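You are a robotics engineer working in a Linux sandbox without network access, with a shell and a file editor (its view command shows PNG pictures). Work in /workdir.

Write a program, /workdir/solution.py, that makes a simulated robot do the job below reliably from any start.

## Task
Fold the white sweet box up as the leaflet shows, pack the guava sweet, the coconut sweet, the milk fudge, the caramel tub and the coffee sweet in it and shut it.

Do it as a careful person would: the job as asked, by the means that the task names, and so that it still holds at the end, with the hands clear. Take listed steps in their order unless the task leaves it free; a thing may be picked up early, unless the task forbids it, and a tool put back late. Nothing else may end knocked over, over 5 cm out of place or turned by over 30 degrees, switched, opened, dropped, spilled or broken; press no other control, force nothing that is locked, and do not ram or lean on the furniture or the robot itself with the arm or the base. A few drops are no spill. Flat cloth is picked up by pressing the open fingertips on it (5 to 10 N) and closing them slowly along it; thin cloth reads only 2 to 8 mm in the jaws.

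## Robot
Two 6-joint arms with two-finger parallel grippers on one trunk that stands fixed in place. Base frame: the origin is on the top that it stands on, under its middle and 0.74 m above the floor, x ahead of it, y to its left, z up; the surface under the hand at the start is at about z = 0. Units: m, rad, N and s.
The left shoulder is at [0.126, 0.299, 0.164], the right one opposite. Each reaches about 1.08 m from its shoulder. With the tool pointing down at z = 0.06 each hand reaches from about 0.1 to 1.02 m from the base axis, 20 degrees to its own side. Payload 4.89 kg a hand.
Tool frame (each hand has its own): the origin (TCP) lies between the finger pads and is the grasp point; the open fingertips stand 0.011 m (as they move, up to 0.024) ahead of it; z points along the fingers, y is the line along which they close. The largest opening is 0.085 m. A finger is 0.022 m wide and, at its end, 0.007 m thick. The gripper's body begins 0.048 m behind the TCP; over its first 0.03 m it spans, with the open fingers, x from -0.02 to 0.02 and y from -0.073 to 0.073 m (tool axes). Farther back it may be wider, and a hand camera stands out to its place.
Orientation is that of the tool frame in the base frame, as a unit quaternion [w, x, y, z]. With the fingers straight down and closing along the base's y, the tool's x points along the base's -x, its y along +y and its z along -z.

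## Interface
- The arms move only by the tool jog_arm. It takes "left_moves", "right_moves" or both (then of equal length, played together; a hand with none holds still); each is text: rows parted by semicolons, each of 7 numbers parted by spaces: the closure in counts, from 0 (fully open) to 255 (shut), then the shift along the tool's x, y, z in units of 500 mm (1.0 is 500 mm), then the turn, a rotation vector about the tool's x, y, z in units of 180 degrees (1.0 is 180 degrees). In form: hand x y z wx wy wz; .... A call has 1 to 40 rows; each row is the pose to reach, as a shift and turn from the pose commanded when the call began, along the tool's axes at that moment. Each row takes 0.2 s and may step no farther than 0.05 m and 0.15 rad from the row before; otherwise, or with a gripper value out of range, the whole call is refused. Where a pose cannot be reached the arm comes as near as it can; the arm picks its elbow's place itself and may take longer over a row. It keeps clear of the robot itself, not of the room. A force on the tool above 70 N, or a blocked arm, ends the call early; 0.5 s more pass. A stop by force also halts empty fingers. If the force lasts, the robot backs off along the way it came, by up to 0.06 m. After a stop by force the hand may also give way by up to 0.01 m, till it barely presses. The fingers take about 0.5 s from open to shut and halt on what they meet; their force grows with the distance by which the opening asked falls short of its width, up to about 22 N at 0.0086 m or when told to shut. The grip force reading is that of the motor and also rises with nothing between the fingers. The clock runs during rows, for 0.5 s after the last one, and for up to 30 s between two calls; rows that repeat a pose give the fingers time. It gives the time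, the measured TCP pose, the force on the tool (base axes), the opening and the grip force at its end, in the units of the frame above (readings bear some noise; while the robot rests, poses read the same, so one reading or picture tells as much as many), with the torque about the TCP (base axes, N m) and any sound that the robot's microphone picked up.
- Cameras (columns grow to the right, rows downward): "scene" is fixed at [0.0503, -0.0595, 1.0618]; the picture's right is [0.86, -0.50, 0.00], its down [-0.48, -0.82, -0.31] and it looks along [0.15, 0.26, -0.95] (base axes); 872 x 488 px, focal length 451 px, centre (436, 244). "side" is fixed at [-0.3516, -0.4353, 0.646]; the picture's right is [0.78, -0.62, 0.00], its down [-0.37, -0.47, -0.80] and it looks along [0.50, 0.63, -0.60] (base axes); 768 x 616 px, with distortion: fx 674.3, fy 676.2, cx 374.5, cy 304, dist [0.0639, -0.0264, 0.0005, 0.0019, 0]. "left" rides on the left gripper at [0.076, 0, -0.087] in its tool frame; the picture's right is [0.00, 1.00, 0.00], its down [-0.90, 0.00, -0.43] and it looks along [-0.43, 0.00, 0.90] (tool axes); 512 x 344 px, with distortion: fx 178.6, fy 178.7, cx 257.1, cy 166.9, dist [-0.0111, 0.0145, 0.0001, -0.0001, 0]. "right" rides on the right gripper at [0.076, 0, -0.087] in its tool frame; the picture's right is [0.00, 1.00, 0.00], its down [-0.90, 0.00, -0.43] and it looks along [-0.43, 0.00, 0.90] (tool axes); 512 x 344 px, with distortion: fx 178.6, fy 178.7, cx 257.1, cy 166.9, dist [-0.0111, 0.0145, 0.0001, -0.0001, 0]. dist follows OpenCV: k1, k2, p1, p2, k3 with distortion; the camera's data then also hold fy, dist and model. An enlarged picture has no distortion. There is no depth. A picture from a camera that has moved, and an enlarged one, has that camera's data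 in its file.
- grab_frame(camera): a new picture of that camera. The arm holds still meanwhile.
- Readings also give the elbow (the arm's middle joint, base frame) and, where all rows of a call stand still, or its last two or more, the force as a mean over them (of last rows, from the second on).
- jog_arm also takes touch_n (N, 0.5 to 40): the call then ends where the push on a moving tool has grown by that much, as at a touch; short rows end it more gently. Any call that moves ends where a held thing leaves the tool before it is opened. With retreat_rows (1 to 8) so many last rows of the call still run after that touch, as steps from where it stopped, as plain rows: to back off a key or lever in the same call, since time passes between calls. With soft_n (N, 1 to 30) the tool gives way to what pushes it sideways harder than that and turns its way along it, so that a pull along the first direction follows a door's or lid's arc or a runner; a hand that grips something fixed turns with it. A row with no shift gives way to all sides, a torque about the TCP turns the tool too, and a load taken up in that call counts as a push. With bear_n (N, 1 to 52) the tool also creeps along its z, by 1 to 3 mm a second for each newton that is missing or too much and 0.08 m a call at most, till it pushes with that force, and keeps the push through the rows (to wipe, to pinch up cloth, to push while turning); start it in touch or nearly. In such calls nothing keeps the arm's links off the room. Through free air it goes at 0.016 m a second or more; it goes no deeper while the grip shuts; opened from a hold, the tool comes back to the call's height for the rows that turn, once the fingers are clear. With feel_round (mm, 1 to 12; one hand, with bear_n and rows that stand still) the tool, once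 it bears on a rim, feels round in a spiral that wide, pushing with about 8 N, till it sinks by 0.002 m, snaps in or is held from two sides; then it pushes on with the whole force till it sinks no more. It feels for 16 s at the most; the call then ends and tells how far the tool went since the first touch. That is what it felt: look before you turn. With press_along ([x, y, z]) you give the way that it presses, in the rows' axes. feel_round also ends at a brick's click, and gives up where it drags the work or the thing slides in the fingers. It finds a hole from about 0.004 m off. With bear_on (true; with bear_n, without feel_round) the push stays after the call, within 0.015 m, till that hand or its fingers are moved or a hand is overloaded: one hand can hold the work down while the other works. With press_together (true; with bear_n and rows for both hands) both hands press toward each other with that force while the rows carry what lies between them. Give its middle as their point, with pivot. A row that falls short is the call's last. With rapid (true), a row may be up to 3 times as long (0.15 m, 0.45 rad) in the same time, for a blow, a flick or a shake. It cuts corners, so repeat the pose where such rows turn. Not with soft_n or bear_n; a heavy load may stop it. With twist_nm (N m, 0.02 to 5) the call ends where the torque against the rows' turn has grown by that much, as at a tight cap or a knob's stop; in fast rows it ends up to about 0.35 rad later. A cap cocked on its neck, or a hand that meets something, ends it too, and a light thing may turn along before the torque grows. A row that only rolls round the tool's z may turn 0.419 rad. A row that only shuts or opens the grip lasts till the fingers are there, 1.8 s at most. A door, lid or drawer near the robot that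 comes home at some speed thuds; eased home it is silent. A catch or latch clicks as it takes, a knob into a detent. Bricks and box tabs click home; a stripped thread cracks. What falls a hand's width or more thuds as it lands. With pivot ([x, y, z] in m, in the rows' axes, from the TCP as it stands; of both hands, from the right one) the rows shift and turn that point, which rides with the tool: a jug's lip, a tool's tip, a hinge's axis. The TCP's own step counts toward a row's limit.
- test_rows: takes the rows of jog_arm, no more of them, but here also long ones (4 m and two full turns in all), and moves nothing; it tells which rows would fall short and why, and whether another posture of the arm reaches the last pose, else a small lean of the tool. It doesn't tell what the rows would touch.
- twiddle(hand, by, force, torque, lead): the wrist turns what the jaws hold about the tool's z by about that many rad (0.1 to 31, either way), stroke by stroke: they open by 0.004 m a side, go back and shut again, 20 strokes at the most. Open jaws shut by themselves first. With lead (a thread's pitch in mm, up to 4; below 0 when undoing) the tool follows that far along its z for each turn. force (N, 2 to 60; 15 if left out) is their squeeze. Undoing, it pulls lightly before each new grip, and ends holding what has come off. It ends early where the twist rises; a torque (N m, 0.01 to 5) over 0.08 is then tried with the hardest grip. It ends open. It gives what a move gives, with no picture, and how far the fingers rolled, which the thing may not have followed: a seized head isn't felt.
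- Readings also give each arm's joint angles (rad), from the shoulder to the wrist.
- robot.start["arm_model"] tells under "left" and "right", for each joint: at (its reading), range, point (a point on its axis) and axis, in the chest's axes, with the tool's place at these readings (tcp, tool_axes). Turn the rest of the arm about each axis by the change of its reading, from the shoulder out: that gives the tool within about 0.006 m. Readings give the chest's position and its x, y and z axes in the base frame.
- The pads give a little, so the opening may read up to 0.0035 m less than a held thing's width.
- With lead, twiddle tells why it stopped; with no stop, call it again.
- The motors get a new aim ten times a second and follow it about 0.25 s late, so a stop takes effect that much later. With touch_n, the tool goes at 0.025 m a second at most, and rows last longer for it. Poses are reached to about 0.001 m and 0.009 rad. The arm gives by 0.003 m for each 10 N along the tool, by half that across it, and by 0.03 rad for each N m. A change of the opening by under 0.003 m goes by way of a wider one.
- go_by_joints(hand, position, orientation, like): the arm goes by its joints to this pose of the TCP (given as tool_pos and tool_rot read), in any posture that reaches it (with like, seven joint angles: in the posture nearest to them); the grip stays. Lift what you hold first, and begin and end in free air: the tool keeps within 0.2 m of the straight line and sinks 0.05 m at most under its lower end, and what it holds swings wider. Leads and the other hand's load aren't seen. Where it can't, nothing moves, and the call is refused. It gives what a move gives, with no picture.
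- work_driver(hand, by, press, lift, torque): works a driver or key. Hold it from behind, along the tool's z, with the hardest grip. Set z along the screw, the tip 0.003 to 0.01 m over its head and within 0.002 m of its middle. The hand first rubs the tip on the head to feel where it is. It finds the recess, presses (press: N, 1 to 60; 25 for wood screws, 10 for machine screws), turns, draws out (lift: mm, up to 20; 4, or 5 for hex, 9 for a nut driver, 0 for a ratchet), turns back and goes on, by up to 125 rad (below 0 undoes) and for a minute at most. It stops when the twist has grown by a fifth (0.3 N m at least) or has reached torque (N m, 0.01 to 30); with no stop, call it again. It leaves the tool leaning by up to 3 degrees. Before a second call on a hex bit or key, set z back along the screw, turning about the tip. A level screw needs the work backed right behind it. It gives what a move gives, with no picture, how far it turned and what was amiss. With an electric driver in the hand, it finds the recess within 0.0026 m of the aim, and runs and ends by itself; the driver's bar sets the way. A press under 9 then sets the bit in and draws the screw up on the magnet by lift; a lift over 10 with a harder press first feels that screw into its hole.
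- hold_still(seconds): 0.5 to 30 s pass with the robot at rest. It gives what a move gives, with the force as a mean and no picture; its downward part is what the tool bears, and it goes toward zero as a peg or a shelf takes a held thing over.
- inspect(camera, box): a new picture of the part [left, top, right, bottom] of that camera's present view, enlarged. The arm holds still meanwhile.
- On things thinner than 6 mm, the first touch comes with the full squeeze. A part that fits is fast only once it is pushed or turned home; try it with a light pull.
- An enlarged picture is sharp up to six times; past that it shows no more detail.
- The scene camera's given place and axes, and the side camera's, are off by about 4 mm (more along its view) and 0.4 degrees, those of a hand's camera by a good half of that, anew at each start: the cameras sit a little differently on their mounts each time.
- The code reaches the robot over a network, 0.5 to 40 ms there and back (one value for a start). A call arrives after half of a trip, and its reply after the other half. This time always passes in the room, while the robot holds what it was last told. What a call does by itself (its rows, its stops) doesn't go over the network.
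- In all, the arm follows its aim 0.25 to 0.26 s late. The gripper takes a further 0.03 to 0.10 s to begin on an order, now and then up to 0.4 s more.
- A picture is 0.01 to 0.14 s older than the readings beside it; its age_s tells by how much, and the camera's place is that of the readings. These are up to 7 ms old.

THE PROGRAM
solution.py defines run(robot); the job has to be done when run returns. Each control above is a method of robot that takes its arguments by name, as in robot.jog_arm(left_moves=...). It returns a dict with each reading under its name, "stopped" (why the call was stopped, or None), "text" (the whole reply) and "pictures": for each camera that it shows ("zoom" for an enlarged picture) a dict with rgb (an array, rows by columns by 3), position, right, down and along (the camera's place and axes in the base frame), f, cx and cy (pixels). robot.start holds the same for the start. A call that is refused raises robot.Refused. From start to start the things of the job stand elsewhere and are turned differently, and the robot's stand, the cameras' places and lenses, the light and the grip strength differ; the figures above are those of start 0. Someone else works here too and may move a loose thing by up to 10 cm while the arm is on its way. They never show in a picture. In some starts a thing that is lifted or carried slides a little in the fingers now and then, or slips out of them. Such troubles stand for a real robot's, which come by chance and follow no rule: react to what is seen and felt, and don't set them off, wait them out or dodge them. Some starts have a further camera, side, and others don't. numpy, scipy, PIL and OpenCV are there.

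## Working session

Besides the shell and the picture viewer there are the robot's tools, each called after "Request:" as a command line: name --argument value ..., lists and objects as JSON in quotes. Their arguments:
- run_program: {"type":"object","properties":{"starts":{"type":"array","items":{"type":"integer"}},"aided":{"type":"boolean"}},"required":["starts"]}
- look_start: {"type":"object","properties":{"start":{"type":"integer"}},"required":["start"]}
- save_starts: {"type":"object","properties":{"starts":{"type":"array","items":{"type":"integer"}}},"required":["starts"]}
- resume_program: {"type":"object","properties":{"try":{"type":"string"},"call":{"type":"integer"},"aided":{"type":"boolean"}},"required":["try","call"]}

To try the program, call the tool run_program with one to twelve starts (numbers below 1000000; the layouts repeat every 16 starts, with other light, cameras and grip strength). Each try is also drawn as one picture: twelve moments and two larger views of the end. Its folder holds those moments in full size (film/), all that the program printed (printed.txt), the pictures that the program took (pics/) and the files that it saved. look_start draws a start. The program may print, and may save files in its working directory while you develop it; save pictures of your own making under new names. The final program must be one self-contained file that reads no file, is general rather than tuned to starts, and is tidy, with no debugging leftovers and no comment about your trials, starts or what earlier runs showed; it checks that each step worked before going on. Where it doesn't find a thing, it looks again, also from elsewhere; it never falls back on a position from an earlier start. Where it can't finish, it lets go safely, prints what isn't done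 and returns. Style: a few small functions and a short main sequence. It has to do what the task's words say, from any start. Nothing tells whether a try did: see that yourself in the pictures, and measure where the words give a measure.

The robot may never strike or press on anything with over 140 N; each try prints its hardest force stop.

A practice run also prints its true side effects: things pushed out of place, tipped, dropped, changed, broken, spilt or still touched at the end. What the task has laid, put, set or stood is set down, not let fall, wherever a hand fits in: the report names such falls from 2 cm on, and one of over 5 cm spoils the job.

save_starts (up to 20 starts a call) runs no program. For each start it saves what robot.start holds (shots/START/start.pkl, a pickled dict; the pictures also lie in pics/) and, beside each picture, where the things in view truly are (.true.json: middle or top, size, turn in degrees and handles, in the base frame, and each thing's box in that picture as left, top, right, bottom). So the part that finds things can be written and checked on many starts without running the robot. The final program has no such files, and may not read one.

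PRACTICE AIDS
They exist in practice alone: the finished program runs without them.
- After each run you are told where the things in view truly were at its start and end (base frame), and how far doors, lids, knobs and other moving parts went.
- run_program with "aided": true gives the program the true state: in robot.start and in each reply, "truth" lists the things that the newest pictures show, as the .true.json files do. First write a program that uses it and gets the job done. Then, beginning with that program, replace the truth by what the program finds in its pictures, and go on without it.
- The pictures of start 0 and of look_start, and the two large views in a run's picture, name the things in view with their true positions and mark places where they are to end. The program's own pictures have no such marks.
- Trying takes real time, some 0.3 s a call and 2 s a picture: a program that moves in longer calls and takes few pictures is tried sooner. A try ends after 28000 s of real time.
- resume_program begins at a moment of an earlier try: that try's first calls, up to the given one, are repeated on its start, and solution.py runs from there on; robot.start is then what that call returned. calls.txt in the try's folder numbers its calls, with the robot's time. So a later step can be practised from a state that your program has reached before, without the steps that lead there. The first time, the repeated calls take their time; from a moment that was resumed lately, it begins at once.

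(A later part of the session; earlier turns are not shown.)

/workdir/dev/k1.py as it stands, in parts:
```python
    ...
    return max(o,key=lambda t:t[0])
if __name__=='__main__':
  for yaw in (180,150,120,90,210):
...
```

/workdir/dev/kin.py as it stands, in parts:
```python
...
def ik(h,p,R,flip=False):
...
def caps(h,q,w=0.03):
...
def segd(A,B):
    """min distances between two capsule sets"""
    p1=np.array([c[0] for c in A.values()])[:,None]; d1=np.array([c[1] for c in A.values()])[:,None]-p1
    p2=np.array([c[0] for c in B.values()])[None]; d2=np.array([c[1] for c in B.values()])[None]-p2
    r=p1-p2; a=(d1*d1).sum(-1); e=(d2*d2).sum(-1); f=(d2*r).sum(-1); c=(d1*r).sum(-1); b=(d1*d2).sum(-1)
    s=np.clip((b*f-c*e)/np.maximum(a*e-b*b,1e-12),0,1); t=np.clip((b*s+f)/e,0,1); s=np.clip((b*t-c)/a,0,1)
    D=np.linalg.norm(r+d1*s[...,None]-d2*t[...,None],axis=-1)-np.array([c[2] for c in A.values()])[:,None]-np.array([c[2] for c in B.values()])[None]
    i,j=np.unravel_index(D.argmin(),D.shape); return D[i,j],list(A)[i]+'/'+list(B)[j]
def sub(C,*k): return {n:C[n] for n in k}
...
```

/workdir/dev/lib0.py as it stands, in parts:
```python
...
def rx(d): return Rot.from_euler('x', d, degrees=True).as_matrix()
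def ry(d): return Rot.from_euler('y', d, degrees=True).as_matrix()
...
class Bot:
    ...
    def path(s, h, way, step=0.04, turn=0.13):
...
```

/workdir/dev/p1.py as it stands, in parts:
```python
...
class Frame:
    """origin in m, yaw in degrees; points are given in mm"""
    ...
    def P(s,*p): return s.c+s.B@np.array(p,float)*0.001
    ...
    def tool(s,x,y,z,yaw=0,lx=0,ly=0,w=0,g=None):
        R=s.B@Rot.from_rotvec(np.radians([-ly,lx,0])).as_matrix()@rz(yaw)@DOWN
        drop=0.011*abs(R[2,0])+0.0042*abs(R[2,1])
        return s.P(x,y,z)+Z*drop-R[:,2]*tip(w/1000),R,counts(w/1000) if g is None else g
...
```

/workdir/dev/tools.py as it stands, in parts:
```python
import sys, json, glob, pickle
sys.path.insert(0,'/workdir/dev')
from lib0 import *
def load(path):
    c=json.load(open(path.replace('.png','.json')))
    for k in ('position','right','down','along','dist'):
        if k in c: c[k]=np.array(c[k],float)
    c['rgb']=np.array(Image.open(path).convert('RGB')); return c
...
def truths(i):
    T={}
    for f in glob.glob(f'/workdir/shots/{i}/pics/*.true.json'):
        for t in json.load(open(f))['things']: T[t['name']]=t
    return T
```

View /workdir/runs/030_start12/film.png

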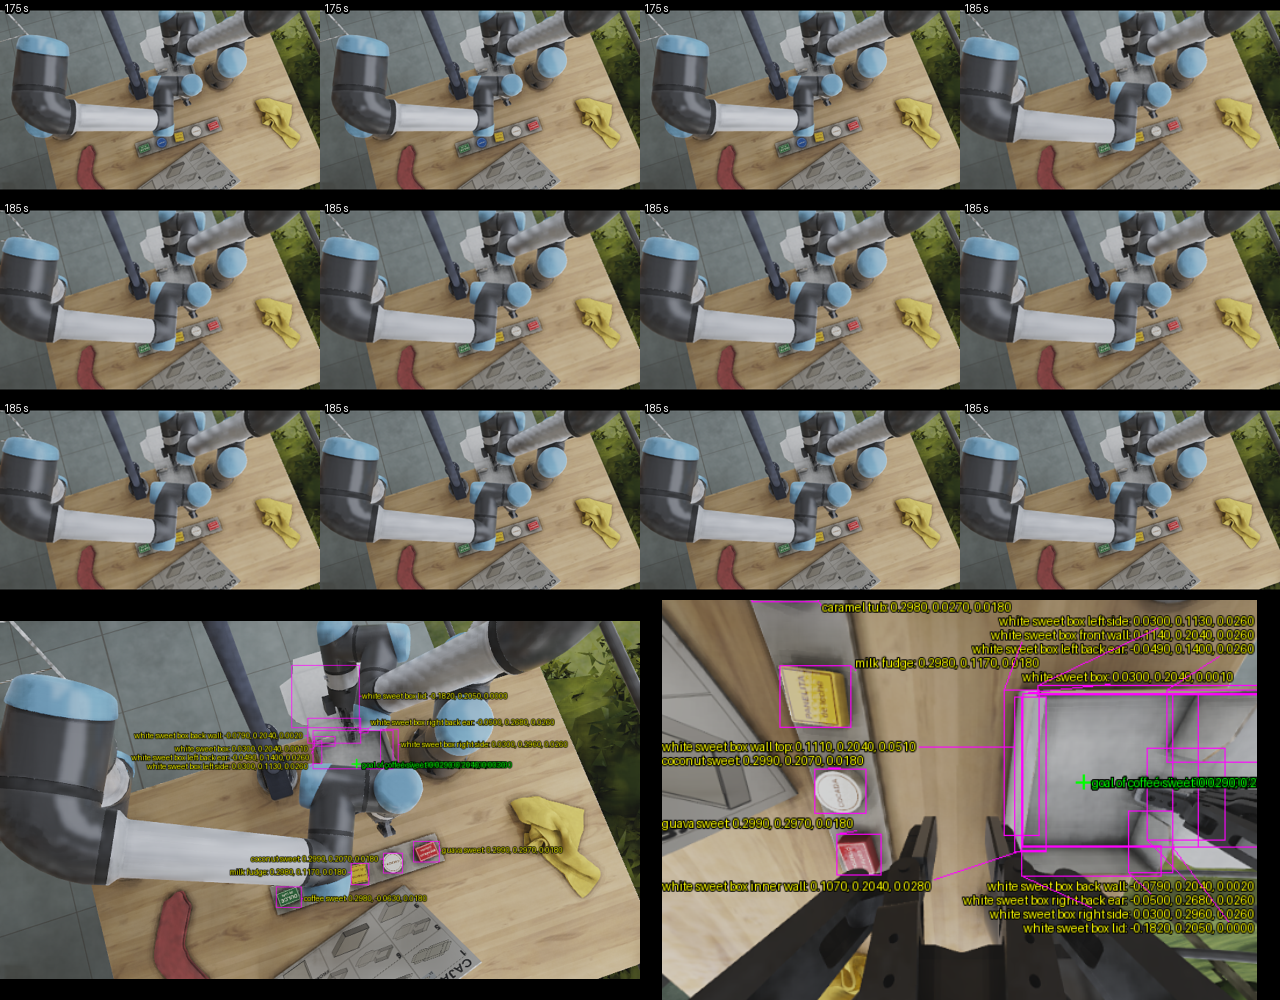

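View /workdir/pics/leaf.png

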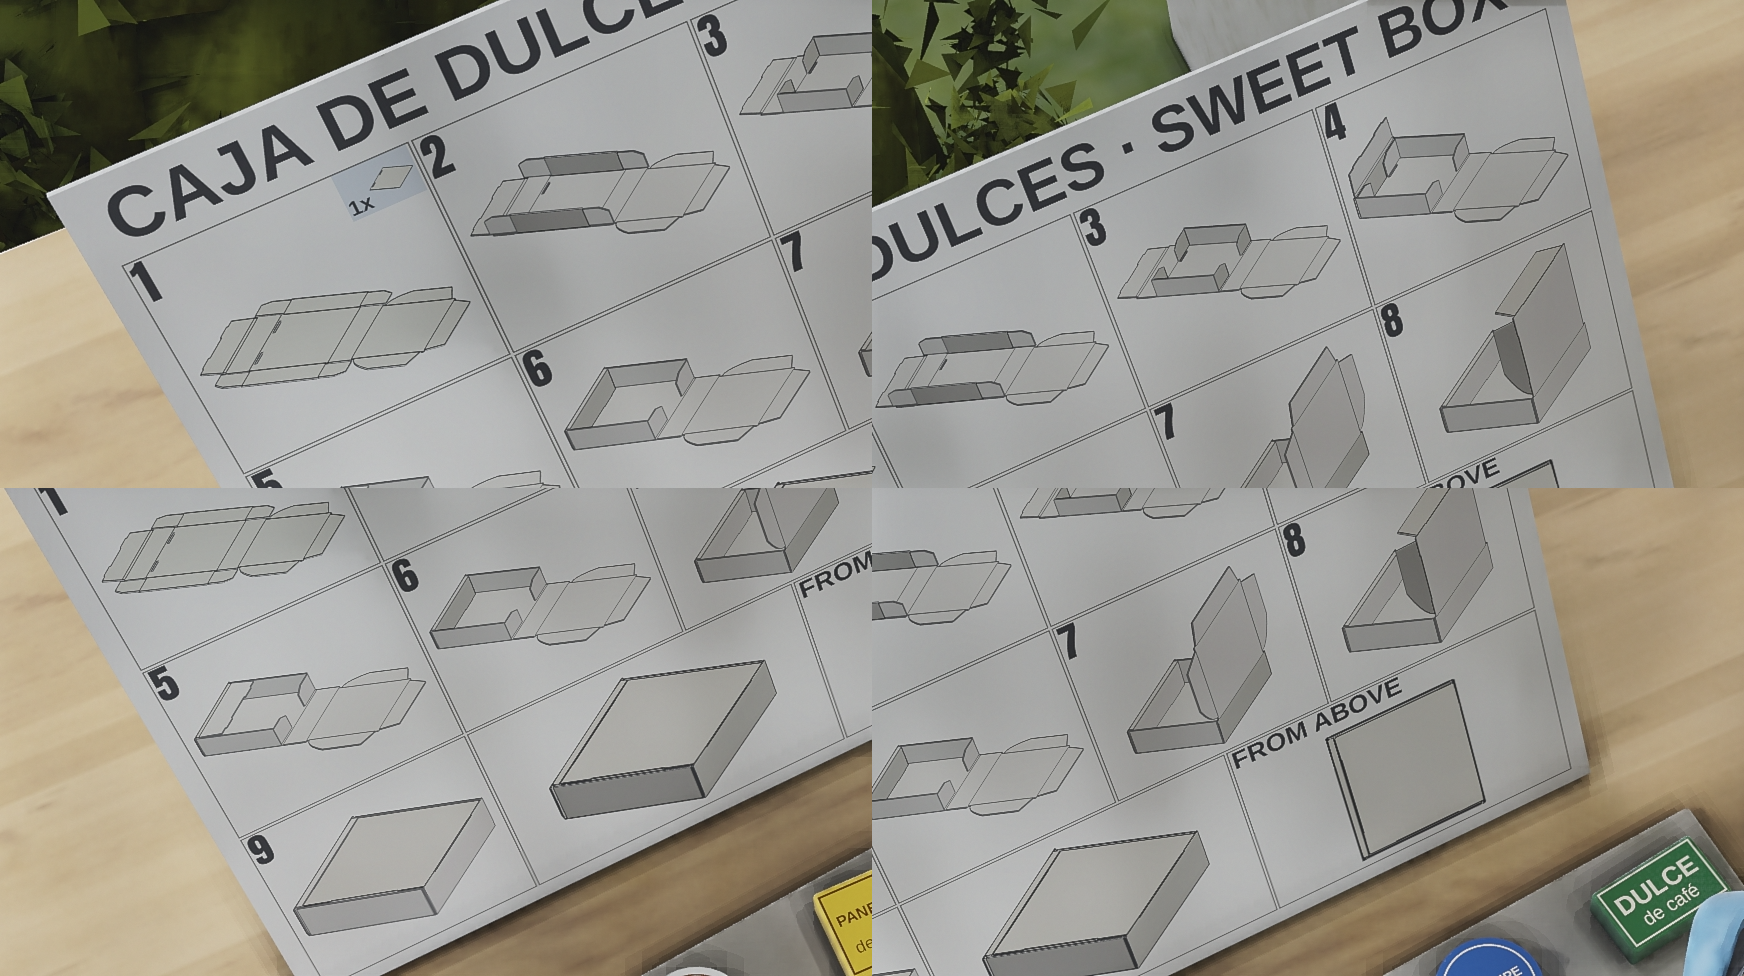

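```bash
cd /workdir && cat dev/kin.py; cat dev/opt.py | head -60
```

```text
import numpy as np
from lib0 import rx,ry,rz,DOWN,tip,unit,Z
M=np.diag([1.,-1,1])
LO=np.array([-2.967,-1.658,0.035,-1.152,-2.967,-3.054]); HI=np.array([2.967,1.955,2.862,4.765,2.967,3.054])
BASE=np.array([0.06,-0.42,0.164])
def Rx(a): c,s=np.cos(a),np.sin(a); return np.array([[1,0,0],[0,c,-s],[0,s,c]])
def Ry(a): c,s=np.cos(a),np.sin(a); return np.array([[c,0,s],[0,1,0],[-s,0,c]])
def Rz(a): c,s=np.cos(a),np.sin(a); return np.array([[c,-s,0],[s,c,0],[0,0,1]])
def fk(h,q):
    A=Rz(q[0]); n=A[:,1]; S=BASE+0.138*n
    d1=A@[np.sin(q[1]),0,np.cos(q[1])]; d2=A@[np.sin(q[1]+q[2]),0,np.cos(q[1]+q[2])]
    E=S+0.425*d1-0.131*n; W1=E+0.392*d2; W2=W1+0.127*n
    P=A@Ry(q[1]+q[2]-q[3]); W=W2+0.1*P[:,0]
    R=P@Rx(-(q[4]-np.pi/2))@Rz(-q[5])@DOWN
    pts=dict(B=BASE,S=S,E=E,W1=W1,W2=W2,W=W,n=n,d1=d1,d2=d2,a=P[:,0],p=W+0.242*R[:,2])
    if h=='left': pts={k:M@v for k,v in pts.items()}; R=M@R@M
    pts['R']=R; return pts
def ik(h,p,R,flip=False):
    p=np.asarray(p,float)
    if h=='left': p=M@p; R=M@R@M
    W=p-0.242*R[:,2]-BASE; r=np.hypot(W[0],W[1])
    if r<0.1345: return None
    q1=np.arctan2(W[1],W[0])-np.arcsin(0.134/r)
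    A=Rz(q1); Q=A.T@R@DOWN     # Ry(pitch) Rx(b) Rz(-q6)
    z=Q[:,2]; b=-np.arcsin(np.clip(z[1],-1,1)); pitch=np.arctan2(z[0],z[2])
    if flip: b=np.pi-b; pitch+=np.pi
    q5=(np.pi/2-b+np.pi)%(2*np.pi)-np.pi
    T=(Ry(pitch)@Rx(b)).T@Q; q6=-np.arctan2(T[1,0],T[0,0])
    w=A.T@W-0.1*Ry(pitch)[:,0]; d2=w[0]**2+w[2]**2
    c=(d2-0.425**2-0.392**2)/(2*0.425*0.392)
    if abs(c)>1: return None
    q3=np.arccos(c); q2=np.arctan2(w[0],w[2])-np.arctan2(0.392*np.sin(q3),0.425+0.392*c)
    q4=(q2+q3-pitch-1.8+np.pi)%(2*np.pi)-np.pi+1.8
    return np.array([(q1+np.pi)%(2*np.pi)-np.pi,q2,q3,q4,q5,q6])
def caps(h,q,w=0.03):
    k=fk(h,q); n=k['n']; R=k['R']; p=k['p']; t=lambda *v:p+R@np.array(v)
    C={'base':(k['B']-[0,0,0.12],k['B']+[0,0,0.02],0.068),
       'shoulder':(k['S']-0.10*n,k['S']+0.02*n,0.062),
       'upper':(k['S'],k['S']+0.4*k['d1'],0.05),
       'elbow':(k['E']+0.02*n,k['E']+0.14*n,0.058),
       'fore':(k['E'],k['W1'],0.04),
       'w1':(k['W1']-0.02*n,k['W1']+0.12*n,0.041),
       'w2':(k['W2']-0.01*k['a'],k['W2']+0.11*k['a'],0.041),
       'w3':(k['W']-0.02*R[:,2],t(0,0,-0.10),0.041),
       'cam':(t(0.04,0,-0.11),t(0.08,0,-0.10),0.026),
       'palm':(t(0,-0.040-0.12*w,-0.065),t(0,0.040+0.12*w,-0.065),0.024),
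       'knuck':(t(0,-w/2-0.015,-0.035),t(0,w/2+0.015,-0.035),0.017),
       'f1':(t(0,-w/2-.003,-0.02),t(0,-w/2-.003,tip(w)-0.01),0.011),'f2':(t(0,w/2+.003,-0.02),t(0,w/2+.003,tip(w)-0.01),0.011)}
    return C
POLE={'foot':(np.array([0,0,0.]),np.array([0,0,0.03]),0.052),'bracket':(np.array([-0.085,0,0.088]),np.array([0.04,0,0.088]),0.032),'tube':(np.array([0,0,0.1]),np.array([-0.2,0,0.94]),0.021)}
def segd(A,B):
    """min distances between two capsule sets"""
    p1=np.array([c[0] for c in A.values()])[:,None]; d1=np.array([c[1] for c in A.values()])[:,None]-p1
    p2=np.array([c[0] for c in B.values()])[None]; d2=np.array([c[1] for c in B.values()])[None]-p2
    r=p1-p2; a=(d1*d1).sum(-1); e=(d2*d2).sum(-1); f=(d2*r).sum(-1); c=(d1*r).sum(-1); b=(d1*d2).sum(-1)
    s=np.clip((b*f-c*e)/np.maximum(a*e-b*b,1e-12),0,1); t=np.clip((b*s+f)/e,0,1); s=np.clip((b*t-c)/a,0,1)
    D=np.linalg.norm(r+d1*s[...,None]-d2*t[...,None],axis=-1)-np.array([c[2] for c in A.values()])[:,None]-np.array([c[2] for c in B.values()])[None]
    i,j=np.unravel_index(D.argmin(),D.shape); return D[i,j],list(A)[i]+'/'+list(B)[j]
def sub(C,*k): return {n:C[n] for n in k}
HAND=('w3','cam','palm','knuck','f1','f2')
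def clear(h,q,w=0.03,other=None,extra=None):
    if q is None: return -1,'noik'
    m=np.minimum(q-LO,HI-q)
    if m.min()<0: return -0.5,'J%d'%(m.argmin()+1)
    C=caps(h,q,w)
    d,n=segd(C,POLE)
    out=[(d+0.03,n),segd(sub(C,'w1','w2',*HAND),sub(C,'base','shoulder','upper')),segd(sub(C,'cam','palm','knuck','f1','f2'),sub(C,'fore')),segd(sub(C,'cam','knuck','f1','f2'),sub(C,'w1'))]
    lo=min(((min(C[n][0][2],C[n][1][2])-C[n][2]+0.03),n+'/table') for n in ('w1','w2','w3','cam','palm')); out.append(lo)
    if other is not None: d,n=segd(C,other); out.append((d,n+'(o)'))
    if extra is not None: out.append(segd(C,extra))
    return min(out)
def q6(j): return np.array([j[0],j[1],j[3],j[4],j[5],j[6]])
def q7(q): return [float(v) for v in (q[0],q[1],0,q[2],q[3],q[4],q[5])]
from kin import *
from lib0 import blade,Rot
rng=np.random.default_rng(0)
def leanR(lx,ly):
    """lean: the wrist is displaced toward (lx,ly) degrees"""
    return Rot.from_rotvec(np.radians([-ly,lx,0])).as_matrix()
def toolR(yaw,lx,ly): return leanR(lx,ly)@rz(yaw)@DOWN
def stand(C):
    d=9
    for n in ('w1','w2','w3','cam','fore','palm'):
        for p in C[n][:2]:
            r=C[n][2]; d=min(d,max((0.34+0.55*p[2]-p[0])*0.876-r,p[2]-r-0.27))
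    return d+0.02,'stand'
def score(items):
    """items: list of dict hand->(tip,R,w); min clearance"""
    worst=(9,''); cache={}
    for it in items:
        CC={}
        for h,(t,R,w) in it.items():
            key=(h,t.tobytes(),R.tobytes(),w)
            if key not in cache:
                q=ik(h,t-R[:,2]*tip(w),R)
                if q is None: return (-2,'noik '+h)
                c=clear(h,q,w); C=caps(h,q,w); c=min(c,stand(C))
                m=np.minimum(q-LO,HI-q).min(); c=min(c,(m*0.6,'lim%d'%(np.minimum(q-LO,HI-q).argmin()+1)))
                cache[key]=(c,C)
            c,CC[h]=cache[key]; worst=min(worst,(c[0],h[0]+':'+c[1]))
        if len(CC)==2: worst=min(worst,segd(CC['left'],CC['right']))
    return worst
def search(f,lo,hi,n=300,m=500,cap=0.07,pen=None,seeds=3):
    lo=np.array(lo,float); hi=np.array(hi,float)
    def val(x):
        s=f(x); return min(s[0],cap)-(pen(x) if pen else 0),s
    X=lo+(hi-lo)*rng.random((n,len(lo))); V=[val(x) for x in X]; best=None
    for i in np.argsort([-v[0] for v in V])[:seeds]:
        x,v=X[i],V[i]
        for k in range(m//seeds):
            y=np.clip(x+(hi-lo)*rng.normal(size=len(lo))*0.2*(1-k/(m//seeds)*0.9)*(rng.random(len(lo))<0.4),lo,hi); u=val(y)
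            if u[0]>v[0]: x,v=y,u
        if best is None or v[0]>best[1][0]: best=(x,v)
    return best[0],best[1][1]
OTHER={'left':'right','right':'left'}
def frame(x,y,yaw):
    B=rz(yaw); c=np.array([x,y,0]); return (lambda *p:c+B@np.array(p)*0.001),B
def show(tag,x,s): print(tag,np.round(x).astype(int).tolist(),round(s[0],3),s[1],flush=True)
```

```bash
cd /workdir && python3 - <<'E'
import sys; sys.path.insert(0,'dev')
from tools import *
for i in range(16):
    T=truths(i); b=T['white sweet box']; s=T.get('sweets board'); l=T.get('sweet box leaflet')
    st=pickle.load(open(f'shots/{i}/start.pkl','rb'))
    print(i,np.round(b['centre'][:2],3),round(b['yaw']), 'board',s and (np.round(s['centre'][:2],3),round(s['yaw'])),'leaf',l and (np.round(l['centre'][:2],3),round(l['yaw'])), list(st['pictures']), 'chest',np.round(st['chest position'],3), [(n[:6],np.round(t['centre'][:2],2).tolist()) for n,t in T.items() if not n.startswith(('white','sweet','guava','coco','milk','cara','coff'))])
E
```

```text
0 [0.09  0.171] 170 board (array([0.301, 0.037]), 87) leaf (array([0.523, 0.116]), -101) ['scene', 'right', 'left', 'side'] chest [-0.    -0.     0.164] [('yellow', [0.36, 0.61])]
1 [0.097 0.189] 177 board (array([0.307, 0.118]), -93) leaf (array([0.509, 0.083]), -88) ['scene', 'right', 'left', 'side'] chest [ 0.    -0.     0.164] [('yellow', [0.36, 0.61])]
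2 [0.011 0.196] 162 board (array([0.254, 0.166]), -88) leaf (array([0.437, 0.12 ]), -93) ['scene', 'right', 'left', 'side'] chest [-0.     0.     0.164] [('yellow', [0.31, 0.66])]
3 [0.107 0.16 ] 172 board (array([0.327, 0.123]), -91) leaf (array([0.529, 0.156]), -90) ['scene', 'right', 'left', 'side'] chest [-0.    -0.     0.164] [('yellow', [0.36, 0.61])]
4 [0.02  0.185] 177 board (array([0.265, 0.167]), -93) leaf (array([0.472, 0.198]), -91) ['scene', 'right', 'left', 'side'] chest [-0.     0.     0.164] [('yellow', [0.31, 0.66])]
5 [0.061 0.247] 170 board (array([0.275, 0.164]), -92) leaf (array([0.452, 0.111]), -91) ['scene', 'right', 'left', 'side'] chest [-0.     0.     0.164] [('yellow', [0.31, 0.66])]
6 [0.011 0.201] 162 board (array([0.252, 0.169]), -90) leaf (array([0.455, 0.163]), -103) ['scene', 'right', 'left', 'side'] chest [-0.    -0.     0.164] [('yellow', [0.31, 0.66]), ('red so', [0.29, -0.3])]
7 [0.014 0.187] -178 board (array([0.254, 0.172]), -93) leaf (array([0.471, 0.202]), -79) ['scene', 'right', 'left', 'side'] chest [-0.    -0.     0.164] [('yellow', [0.31, 0.66]), ('red so', [0.29, -0.3])]
8 [0.059 0.153] 176 board (array([0.254, 0.173]), -90) leaf (array([0.465, 0.215]), -82) ['scene', 'right', 'left', 'side'] chest [0.    0.    0.164] [('yellow', [0.31, 0.66])]
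9 [ 0.047 -0.157] 180 board (array([ 0.275, -0.136]), -92) leaf (array([ 0.44 , -0.148]), -89) ['scene', 'right', 'left', 'side'] chest [-0.    -0.     0.164] [('red so', [0.29, -0.6])]
10 [0.114 0.175] 179 board (array([0.315, 0.17 ]), -90) leaf (array([0.511, 0.136]), -93) ['scene', 'right', 'left', 'side'] chest [-0.     0.     0.164] [('yellow', [0.36, 0.66])]
11 [0.046 0.199] 163 board (array([0.263, 0.176]), -93) leaf (array([0.442, 0.116]), -84) ['scene', 'right', 'left', 'side'] chest [-0.    -0.     0.164] [('yellow', [0.31, 0.66]), ('red so', [0.3, -0.3])]
12 [0.085 0.176] -179 board (array([0.298, 0.117]), -90) leaf (array([0.513, 0.045]), -73) ['scene', 'right', 'left', 'side'] chest [0.    0.    0.164] [('yellow', [0.36, 0.61])]
13 [0.032 0.201] 156 board (array([0.255, 0.288]), 86) leaf (array([0.444, 0.213]), -87) ['scene', 'right', 'left', 'side'] chest [0.    0.    0.164] [('yellow', [0.31, 0.66])]
14 [ 0.026 -0.148] -179 board (array([ 0.26 , -0.136]), -85) leaf (array([ 0.44 , -0.107]), -88) ['scene', 'right', 'left', 'side'] chest [-0.    -0.     0.164] [('red so', [0.3, -0.6])]
15 [0.07  0.223] -160 board (array([0.322, 0.168]), -90) leaf (array([0.517, 0.21 ]), -85) ['scene', 'right', 'left', 'side'] chest [-0.    -0.     0.164] [('yellow', [0.36, 0.66])]
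```

```bash
cd /workdir/dev && cat > k2.py <<'E'
import sys; sys.path.insert(0,'/workdir/dev')
import importlib.util
exec(open('lib0.py').read()); exec(open('p1.py').read())
import kin
def chk(h,p,R,w,other=None):
    q=kin.ik(h,p,R)
    if q is None: return 'noik'
    C=kin.caps(h,q,w); m=np.minimum(q-kin.LO,kin.HI-q)
    d,n=kin.segd(C,kin.POLE)
    out=[(d+0.03,n),kin.segd(kin.sub(C,'w1','w2',*kin.HAND),kin.sub(C,'base','shoulder','upper')),kin.segd(kin.sub(C,'cam','palm','knuck','f1','f2'),kin.sub(C,'fore')),kin.segd(kin.sub(C,'cam','knuck','f1','f2'),kin.sub(C,'w1'))]
    if other is not None: out.append(kin.segd(C,other))
    c=min(out); return f"{c[0]:.3f} {c[1]:14s} lim{m.argmin()+1}:{m.min():.2f} q={np.round(q,2)}"
def lid(box,b,l):
    o=box.P(0,-84-49*np.cos(np.radians(b)),1.5+49*np.sin(np.radians(b))); return o,box.B@rx(-(b+l))
if __name__=='__main__':
  for bx in (0.03,-0.02):
    box=Frame(bx,0.21,-90)
    pr,Rr,_=box.tool(0,81,25,0,0,0,9); qr=kin.ik('right',pr,Rr); print('R',chk('right',pr,Rr,0.009)); O=kin.caps('right',qr,0.009)
    for sg in (1,-1):
        print('flap sg',sg)
        for b,l,f in ((0,0,0),(20,10,0),(45,15,0),(70,15,0),(90,10,0),(90,20,0),(45,0,45),(45,0,90),(30,0,90),(20,0,120),(0,0,130)):
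            o,Q=lid(box,b,l); hinge=o+Q@[0,-0.158,0]; Qf=Q@rx(-f); d=-Qf[:,1]
            R=np.column_stack([sg*Qf[:,0],np.cross(-d,sg*Qf[:,0]),-d]); p=hinge+d*(0.016+0.024)
            print((b,l,f),np.round(p,3),chk('left',p,R,0.003,O))
    for sx in (1,-1):
      for sg in (1,-1):
       for b in (20,45):
        print('wing',sx,'sg',sg,'b',b)
        for t in (0,50,100,150):
            o,Q=lid(box,b,0); hinge=o+Q@[sx*0.088,-0.118,0]; Qw=Q@ry(-sx*t); d=-Q[:,1]; e=sx*Qw[:,0]
            R=np.column_stack([sg*e,np.cross(-d,sg*e),-d]); p=hinge+e*0.025+d*0.024
            print('  ',t,np.round(p,3),chk('left',p,R,0.003,O))
E
python3 k2.py | cut -c1-150 | head -130
```

```text
R 0.125 cam/w1         lim6:0.21 q=[1.28 0.52 1.72 2.24 1.57 2.85]
flap sg 1
(0, 0, 0) [-0.301  0.21   0.002] 0.046 base/cam       lim1:0.37 q=[ 2.6   1.01  1.39  0.83  2.12 -1.57]
(20, 10, 0) [-0.272  0.21   0.117] 0.046 base/cam       lim1:0.43 q=[ 2.54  0.46  1.73  1.22  2.08 -1.9 ]
(45, 15, 0) [-0.188  0.21   0.208] 0.046 base/cam       lim1:0.66 q=[ 2.3  -0.14  2.05  1.54  1.95 -2.34]
(70, 15, 0) [-0.088  0.21   0.245] 0.046 base/cam       lim6:0.07 q=[ 1.73 -0.65  2.26  1.59  1.66 -2.98]
(90, 10, 0) [-0.02   0.21   0.245] 0.012 palm/w2        lim6:0.42 q=[ 1.07 -0.86  2.3   1.36  1.42  2.63]
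(90, 20, 0) [0.014 0.21  0.237] -0.029 palm/w2        lim3:0.56 q=[ 0.72 -0.85  2.3   1.18  1.34  2.26]
(45, 0, 45) [-0.2    0.21   0.188] 0.046 base/cam       lim6:0.39 q=[ 2.05 -0.4   2.3   1.9   1.57 -2.66]
(45, 0, 90) [-0.172  0.21   0.176] 0.028 w3/w3          lim3:0.29 q=[ 1.19 -0.8   2.57  1.42  0.85  2.63]
(30, 0, 90) [-0.213  0.21   0.14 ] 0.023 w1/w3          lim6:0.01 q=[ 1.66 -0.56  2.61  2.09  1.05 -3.04]
(20, 0, 120) [-0.218  0.21   0.098] 0.020 w1/base        lim3:0.07 q=[ 1.36 -0.5   2.8   2.05  0.72  2.82]
(0, 0, 130) [-0.235  0.21   0.032] 0.009 w1/base        lim6:-0.05 q=[ 1.6  -0.01  2.85  2.86  0.87 -3.11]
flap sg -1
(0, 0, 0) [-0.301  0.21   0.002] 0.046 base/cam       lim1:0.37 q=[2.6  1.01 1.39 0.83 2.12 1.57]
(20, 10, 0) [-0.272  0.21   0.117] 0.046 base/cam       lim1:0.43 q=[2.54 0.46 1.73 1.22 2.08 1.24]
(45, 15, 0) [-0.188  0.21   0.208] 0.046 base/cam       lim1:0.66 q=[ 2.3  -0.14  2.05  1.54  1.95  0.8 ]
(70, 15, 0) [-0.088  0.21   0.245] 0.046 base/cam       lim3:0.60 q=[ 1.73 -0.65  2.26  1.59  1.66  0.16]
(90, 10, 0) [-0.02   0.21   0.245] 0.012 palm/w2        lim3:0.56 q=[ 1.07 -0.86  2.3   1.36  1.42 -0.51]
(90, 20, 0) [0.014 0.21  0.237] -0.029 palm/w2        lim3:0.56 q=[ 0.72 -0.85  2.3   1.18  1.34 -0.88]
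(45, 0, 45) [-0.2    0.21   0.188] 0.046 base/cam       lim3:0.57 q=[ 2.05 -0.4   2.3   1.9   1.57  0.48]
(45, 0, 90) [-0.172  0.21   0.176] 0.023 cam/shoulder   lim3:0.29 q=[ 1.19 -0.8   2.57  1.42  0.85 -0.51]
(30, 0, 90) [-0.213  0.21   0.14 ] 0.023 w1/w3          lim3:0.25 q=[ 1.66 -0.56  2.61  2.09  1.05  0.1 ]
(20, 0, 120) [-0.218  0.21   0.098] 0.020 cam/shoulder   lim3:0.07 q=[ 1.36 -0.5   2.8   2.05  0.72 -0.32]
(0, 0, 130) [-0.235  0.21   0.032] 0.009 w1/base        lim3:0.02 q=[ 1.6  -0.01  2.85  2.86  0.87  0.04]
wing 1 sg 1 b 20
   0 [-0.233  0.097  0.067] 0.046 base/cam       lim1:0.60 q=[ 2.37  0.66  1.64  1.2   2.29 -1.89]
   50 [-0.227  0.106  0.085] 0.018 cam/w1         lim1:0.60 q=[ 2.37  0.61  1.67  1.18  2.29 -1.02]
   100 [-0.225  0.126  0.09 ] 0.037 cam/w1         lim1:0.57 q=[ 2.39  0.58  1.7   1.17  2.27 -0.13]
   150 [-0.229  0.144  0.079] 0.046 base/cam       lim1:0.55 q=[2.42 0.59 1.72 1.19 2.24 0.75]
wing 1 sg 1 b 45
   0 [-0.189  0.097  0.137] 0.046 base/cam       lim1:0.74 q=[ 2.23  0.24  1.92  1.61  2.16 -2.31]
   50 [-0.176  0.106  0.15 ] 0.046 base/cam       lim1:0.75 q=[ 2.22  0.19  1.95  1.59  2.17 -1.45]
   100 [-0.172  0.126  0.154] 0.033 cam/w1         lim1:0.73 q=[ 2.24  0.15  1.98  1.57  2.16 -0.56]
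   150 [-0.18   0.144  0.145] 0.046 base/cam       lim1:0.69 q=[2.28 0.15 1.99 1.57 2.14 0.35]
wing 1 sg -1 b 20
   0 [-0.233  0.097  0.067] 0.046 base/cam       lim1:0.60 q=[2.37 0.66 1.64 1.2  2.29 1.25]
   50 [-0.227  0.106  0.085] 0.046 base/cam       lim1:0.60 q=[2.37 0.61 1.67 1.18 2.29 2.12]
   100 [-0.225  0.126  0.09 ] 0.046 base/cam       lim6:0.05 q=[2.39 0.58 1.7  1.17 2.27 3.01]
   150 [-0.229  0.144  0.079] 0.046 base/cam       lim1:0.55 q=[ 2.42  0.59  1.72  1.19  2.24 -2.39]
wing 1 sg -1 b 45
   0 [-0.189  0.097  0.137] 0.046 base/cam       lim1:0.74 q=[2.23 0.24 1.92 1.61 2.16 0.83]
   50 [-0.176  0.106  0.15 ] 0.046 base/cam       lim1:0.75 q=[2.22 0.19 1.95 1.59 2.17 1.69]
   100 [-0.172  0.126  0.154] 0.046 base/cam       lim6:0.47 q=[2.24 0.15 1.98 1.57 2.16 2.59]
   150 [-0.18   0.144  0.145] 0.046 base/cam       lim6:0.27 q=[ 2.28  0.15  1.99  1.57  2.14 -2.79]
wing -1 sg 1 b 20
   0 [-0.233  0.323  0.067] 0.046 base/cam       lim1:0.27 q=[2.7  0.52 1.88 1.22 1.98 1.41]
   50 [-0.227  0.314  0.085] 0.046 base/cam       lim1:0.29 q=[2.68 0.48 1.89 1.18 2.   0.53]
   100 [-0.225  0.294  0.09 ] 0.046 base/cam       lim1:0.32 q=[ 2.64  0.48  1.88  1.18  2.04 -0.36]
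   150 [-0.229  0.276  0.079] 0.046 base/cam       lim1:0.35 q=[ 2.62  0.51  1.86  1.2   2.06 -1.24]
wing -1 sg 1 b 45
   0 [-0.189  0.323  0.137] 0.046 base/cam       lim1:0.37 q=[2.6  0.02 2.14 1.45 1.94 1.17]
   50 [-0.176  0.314  0.15 ] 0.046 base/cam       lim1:0.40 q=[ 2.56 -0.03  2.15  1.42  1.97  0.26]
   100 [-0.172  0.294  0.154] 0.046 base/cam       lim1:0.45 q=[ 2.51 -0.03  2.14  1.43  2.   -0.65]
   150 [-0.18   0.276  0.145] 0.046 base/cam       lim1:0.47 q=[ 2.49  0.01  2.12  1.46  2.01 -1.54]
wing -1 sg -1 b 20
   0 [-0.233  0.323  0.067] 0.046 base/cam       lim1:0.27 q=[ 2.7   0.52  1.88  1.22  1.98 -1.73]
   50 [-0.227  0.314  0.085] 0.046 base/cam       lim1:0.29 q=[ 2.68  0.48  1.89  1.18  2.   -2.61]
   100 [-0.225  0.294  0.09 ] 0.046 base/cam       lim6:0.27 q=[2.64 0.48 1.88 1.18 2.04 2.78]
   150 [-0.229  0.276  0.079] 0.046 base/cam       lim1:0.35 q=[2.62 0.51 1.86 1.2  2.06 1.9 ]
wing -1 sg -1 b 45
   0 [-0.189  0.323  0.137] 0.046 base/cam       lim1:0.37 q=[ 2.6   0.02  2.14  1.45  1.94 -1.97]
   50 [-0.176  0.314  0.15 ] 0.046 base/cam       lim6:0.18 q=[ 2.56 -0.03  2.15  1.42  1.97 -2.88]
   100 [-0.172  0.294  0.154] 0.046 base/cam       lim1:0.45 q=[ 2.51 -0.03  2.14  1.43  2.    2.49]
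   150 [-0.18   0.276  0.145] 0.046 base/cam       lim1:0.47 q=[2.49 0.01 2.12 1.46 2.01 1.6 ]
R 0.098 w2/tube        lim6:0.13 q=[1.35 0.51 1.73 2.24 1.57 2.93]
flap sg 1
(0, 0, 0) [-0.351  0.21   0.002] 0.036 base/cam       lim1:0.33 q=[ 2.63  1.09  1.2   0.72  2.08 -1.57]
(20, 10, 0) [-0.322  0.21   0.117] 0.036 base/cam       lim1:0.38 q=[ 2.58  0.55  1.57  1.15  2.05 -1.87]
(45, 15, 0) [-0.238  0.21   0.208] 0.036 base/cam       lim1:0.58 q=[ 2.39 -0.03  1.95  1.52  1.92 -2.25]
(70, 15, 0) [-0.138  0.21   0.245] 0.036 base/cam       lim6:0.26 q=[ 1.92 -0.54  2.21  1.64  1.65 -2.79]
(90, 10, 0) [-0.07   0.21   0.245] 0.014 palm/w2        lim6:0.15 q=[ 1.34 -0.81  2.3   1.45  1.4   2.9 ]
(90, 20, 0) [-0.036  0.21   0.237] -0.028 palm/w2        lim3:0.54 q=[ 0.94 -0.87  2.32  1.24  1.29  2.49]
(45, 0, 45) [-0.25   0.21   0.188] 0.036 base/cam       lim6:0.52 q=[ 2.18 -0.27  2.22  1.95  1.57 -2.53]
(45, 0, 90) [-0.222  0.21   0.176] 0.028 w3/w3          lim6:0.07 q=[ 1.46 -0.7   2.61  1.8   0.79  2.98]
(30, 0, 90) [-0.263  0.21   0.14 ] -0.015 w1/w3          lim6:0.24 q=[ 1.86 -0.39  2.57  2.34  1.07 -2.81]
(20, 0, 120) [-0.268  0.21   0.098] 0.012 w1/w3          lim6:-0.03 q=[ 1.61 -0.23  2.8   2.61  0.7  -3.08]
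(0, 0, 130) [-0.285  0.21   0.032] -0.018 w1/cam         lim3:0.09 q=[ 1.81  0.18  2.77  3.14  0.9  -2.83]
flap sg -1
(0, 0, 0) [-0.351  0.21   0.002] 0.036 base/cam       lim1:0.33 q=[2.63 1.09 1.2  0.72 2.08 1.57]
(20, 10, 0) [-0.322  0.21   0.117] 0.036 base/cam       lim1:0.38 q=[2.58 0.55 1.57 1.15 2.05 1.27]
(45, 15, 0) [-0.238  0.21   0.208] 0.036 base/cam       lim1:0.58 q=[ 2.39 -0.03  1.95  1.52  1.92  0.89]
(70, 15, 0) [-0.138  0.21   0.245] 0.036 base/cam       lim3:0.65 q=[ 1.92 -0.54  2.21  1.64  1.65  0.35]
(90, 10, 0) [-0.07   0.21   0.245] 0.014 palm/w2        lim3:0.56 q=[ 1.34 -0.81  2.3   1.45  1.4  -0.24]
(90, 20, 0) [-0.036  0.21   0.237] -0.028 palm/w2        lim3:0.54 q=[ 0.94 -0.87  2.32  1.24  1.29 -0.66]
(45, 0, 45) [-0.25   0.21   0.188] 0.036 base/cam       lim3:0.64 q=[ 2.18 -0.27  2.22  1.95  1.57  0.61]
(45, 0, 90) [-0.222  0.21   0.176] 0.028 w3/w3          lim3:0.25 q=[ 1.46 -0.7   2.61  1.8   0.79 -0.16]
(30, 0, 90) [-0.263  0.21   0.14 ] -0.015 w1/w3          lim3:0.29 q=[ 1.86 -0.39  2.57  2.34  1.07  0.33]
(20, 0, 120) [-0.268  0.21   0.098] 0.012 w1/w3          lim3:0.06 q=[ 1.61 -0.23  2.8   2.61  0.7   0.06]
(0, 0, 130) [-0.285  0.21   0.032] -0.018 w1/cam         lim3:0.09 q=[1.81 0.18 2.77 3.14 0.9  0.31]
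wing 1 sg 1 b 20
   0 [-0.283  0.097  0.067] 0.036 base/cam       lim1:0.55 q=[ 2.42  0.74  1.48  1.1   2.24 -1.86]
   50 [-0.277  0.106  0.085] 0.023 cam/w1         lim1:0.54 q=[ 2.42  0.7   1.51  1.08  2.24 -0.99]
   100 [-0.275  0.126  0.09 ] 0.036 base/cam       lim1:0.52 q=[ 2.45  0.67  1.54  1.08  2.22 -0.1 ]
   150 [-0.279  0.144  0.079] 0.036 base/cam       lim1:0.49 q=[2.47 0.68 1.56 1.1  2.19 0.78]
wing 1 sg 1 b 45
   0 [-0.239  0.097  0.137] 0.036 base/cam       lim1:0.66 q=[ 2.3   0.33  1.79  1.53  2.12 -2.24]
   50 [-0.226  0.106  0.15 ] 0.036 base/cam       lim1:0.67 q=[ 2.29  0.27  1.82  1.51  2.13 -1.37]
   100 [-0.222  0.126  0.154] 0.036 base/cam       lim1:0.65 q=[ 2.32  0.24  1.86  1.5   2.12 -0.48]
   150 [-0.23   0.144  0.145] 0.036 base/cam       lim1:0.62 q=[2.35 0.25 1.87 1.5  2.1  0.43]
wing 1 sg -1 b 20
   0 [-0.283  0.097  0.067] 0.036 base/cam       lim1:0.55 q=[2.42 0.74 1.48 1.1  2.24 1.28]
   50 [-0.277  0.106  0.085] 0.036 base/cam       lim1:0.54 q=[2.42 0.7  1.51 1.08 2.24 2.15]
   100 [-0.275  0.126  0.09 ] 0.036 base/cam       lim6:0.02 q=[2.45 0.67 1.54 1.08 2.22 3.04]
   150 [-0.279  0.144  0.079] 0.036 base/cam       lim1:0.49 q=[ 2.47  0.68  1.56  1.1   2.19 -2.36]
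wing 1 sg -1 b 45
   0 [-0.239  0.097  0.137] 0.036 base/cam       lim1:0.66 q=[2.3  0.33 1.79 1.53 2.12 0.9 ]
   50 [-0.226  0.106  0.15 ] 0.036 base/cam       lim1:0.67 q=[2.29 0.27 1.82 1.51 2.13 1.77]
   100 [-0.222  0.126  0.154] 0.036 base/cam       lim6:0.39 q=[2.32 0.24 1.86 1.5  2.12 2.66]
   150 [-0.23   0.144  0.145] 0.036 base/cam       lim6:0.34 q=[ 2.35  0.25  1.87  1.5   2.1  -2.72]
wing -1 sg 1 b 20
   0 [-0.283  0.323  0.067] 0.036 base/cam       lim1:0.23 q=[2.74 0.61 1.72 1.14 1.95 1.43]
   50 [-0.277  0.314  0.085] 0.036 base/cam       lim1:0.25 q=[2.72 0.57 1.73 1.11 1.97 0.55]
   100 [-0.275  0.294  0.09 ] 0.036 base/cam       lim1:0.28 q=[ 2.69  0.57  1.72  1.1   2.   -0.34]
   150 [-0.279  0.276  0.079] 0.036 base/cam       lim1:0.30 q=[ 2.66  0.6   1.7   1.12  2.02 -1.22]
wing -1 sg 1 b 45
   0 [-0.239  0.323  0.137] 0.036 base/cam       lim1:0.31 q=[2.66 0.13 2.01 1.42 1.91 1.21]
   50 [-0.226  0.314  0.15 ] 0.036 base/cam       lim1:0.34 q=[2.62 0.09 2.02 1.39 1.93 0.32]
   100 [-0.222  0.294  0.154] 0.036 base/cam       lim1:0.39 q=[ 2.58  0.08  2.02  1.4   1.96 -0.59]
   150 [-0.23   0.276  0.145] 0.036 base/cam       lim1:0.41 q=[ 2.56  0.13  2.    1.43  1.97 -1.48]
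wing -1 sg -1 b 20
   0 [-0.283  0.323  0.067] 0.036 base/cam       lim1:0.23 q=[ 2.74  0.61  1.72  1.14  1.95 -1.72]
   50 [-0.277  0.314  0.085] 0.036 base/cam       lim1:0.25 q=[ 2.72  0.57  1.73  1.11  1.97 -2.6 ]
   100 [-0.275  0.294  0.09 ] 0.036 base/cam       lim6:0.25 q=[2.69 0.57 1.72 1.1  2.   2.8 ]
   150 [-0.279  0.276  0.079] 0.036 base/cam       lim1:0.30 q=[2.66 0.6  1.7  1.12 2.02 1.92]
wing -1 sg -1 b 45
   0 [-0.239  0.323  0.137] 0.036 base/cam       lim1:0.31 q=[ 2.66  0.13  2.01  1.42  1.91 -1.93]
   50 [-0.226  0.314  0.15 ] 0.036 base/cam       lim6:0.23 q=[ 2.62  0.09  2.02  1.39  1.93 -2.83]
   100 [-0.222  0.294  0.154] 0.036 base/cam       lim1:0.39 q=[2.58 0.08 2.02 1.4  1.96 2.55]
   150 [-0.23   0.276  0.145] 0.036 base/cam       lim1:0.41 q=[2.56 0.13 2.   1.43 1.97 1.66]
```

```bash
cd /workdir/dev && cat > k3.py <<'E'
from k2 import *
def ev(h,p,R,w,other=None):
    q=kin.ik(h,p,R)
    if q is None: return (-1,'noik'),None
    C=kin.caps(h,q,w); m=np.minimum(q-kin.LO,kin.HI-q)
    d,n=kin.segd(C,kin.POLE)
    out=[(d+0.03,n),(m.min()*0.3,'lim%d'%(m.argmin()+1)),kin.segd(kin.sub(C,'w1','w2',*kin.HAND),kin.sub(C,'base','shoulder','upper')),kin.segd(kin.sub(C,'cam','palm','knuck','f1','f2'),kin.sub(C,'fore')),kin.segd(kin.sub(C,'cam','knuck','f1','f2'),kin.sub(C,'w1'))]
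    if other is not None: out.append(kin.segd(C,other))
    return min(out),q
if __name__=='__main__':
  res=[]
  for bx in (0.0,0.03,0.07):
    box=Frame(bx,0.205,-90)
    pr,Rr,_=box.tool(40,81,25,180,20,0,9); qr=kin.ik('right',pr,Rr); O=kin.caps('right',qr,0.009); O.pop('base')
    for g in (-60,-45,-30,0,30,45,60,75):
     for sg in (1,-1):
      for b0,b1 in ((45,45),(45,20),(45,0),(20,20),(70,45),(20,45),(70,20)):
        worst=(9,''); q0=None
        for f in range(0,151,15):
            b=b0+(b1-b0)*f/150
            o,Q=lid(box,b,0); hinge=o+Q@[0,-0.158,0]; Qf=Q@rx(-f); d=-Qf[:,1]; a=np.radians(g)
            z=-(d*np.cos(a)-Qf[:,0]*np.sin(a)); y=sg*Qf[:,2]; R=np.column_stack([np.cross(y,z),y,z]); p=hinge+d*0.022-z*0.024
            c,q=ev('left',p,R,0.003,O)
            if q is not None and q0 is not None and np.abs(q-q0).max()>1.2: c=(-0.5,'jump')
            q0=q; worst=min(worst,(c[0],c[1],f))
        res.append((worst,bx,g,sg,b0,b1))
  for r in sorted(res,reverse=True)[:25]: print(round(r[0][0],3),r[0][1:],r[1:])
E
python3 k3.py; tail -3 ../runs/030_start12/calls.txt
```

```text
0.008 ('w3/palm', 150) (0.0, 0, 1, 45, 20)
0.007 ('lim3', 135) (0.0, 0, 1, 20, 20)
0.007 ('cam/shoulder', 135) (0.0, 0, 1, 70, 20)
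-0.007 ('cam/shoulder', 135) (0.03, 0, 1, 20, 20)
-0.01 ('w1/base', 150) (0.07, 0, 1, 45, 0)
-0.014 ('cam/shoulder', 135) (0.03, 0, 1, 45, 20)
-0.014 ('lim3', 150) (0.0, 0, 1, 45, 0)
-0.015 ('lim3', 150) (0.03, 0, 1, 45, 0)
-0.021 ('cam/shoulder', 135) (0.03, 0, 1, 70, 20)
-0.023 ('w1/w3', 150) (0.07, -30, 1, 45, 0)
-0.024 ('w1/w2', 135) (0.0, -45, 1, 45, 0)
-0.027 ('w2/bracket', 150) (0.07, -45, 1, 45, 0)
-0.027 ('w2/bracket', 150) (0.03, -45, 1, 45, 0)
-0.029 ('fore/tube', 105) (0.03, -60, 1, 45, 0)
-0.03 ('fore/tube', 150) (0.0, -60, 1, 45, 0)
-0.031 ('w1/tube', 150) (0.07, -60, 1, 45, 0)
-0.036 ('cam/shoulder', 135) (0.07, 0, 1, 20, 20)
-0.037 ('w1/w3', 150) (0.03, -30, 1, 45, 0)
-0.038 ('cam/shoulder', 135) (0.0, 0, 1, 20, 45)
-0.042 ('cam/shoulder', 135) (0.07, 0, 1, 45, 20)
-0.042 ('cam/shoulder', 135) (0.0, 0, 1, 45, 45)
-0.043 ('w1/w2', 135) (0.0, -60, 1, 20, 20)
-0.047 ('w1/w2', 135) (0.03, -60, 1, 20, 20)
-0.047 ('cam/shoulder', 120) (0.0, 0, 1, 70, 45)
-0.047 ('w1/w3', 150) (0.0, -30, 1, 45, 0)
82 184.6 s jog_arm
83 184.6 s grab_frame
84 184.7 s grab_frame
```

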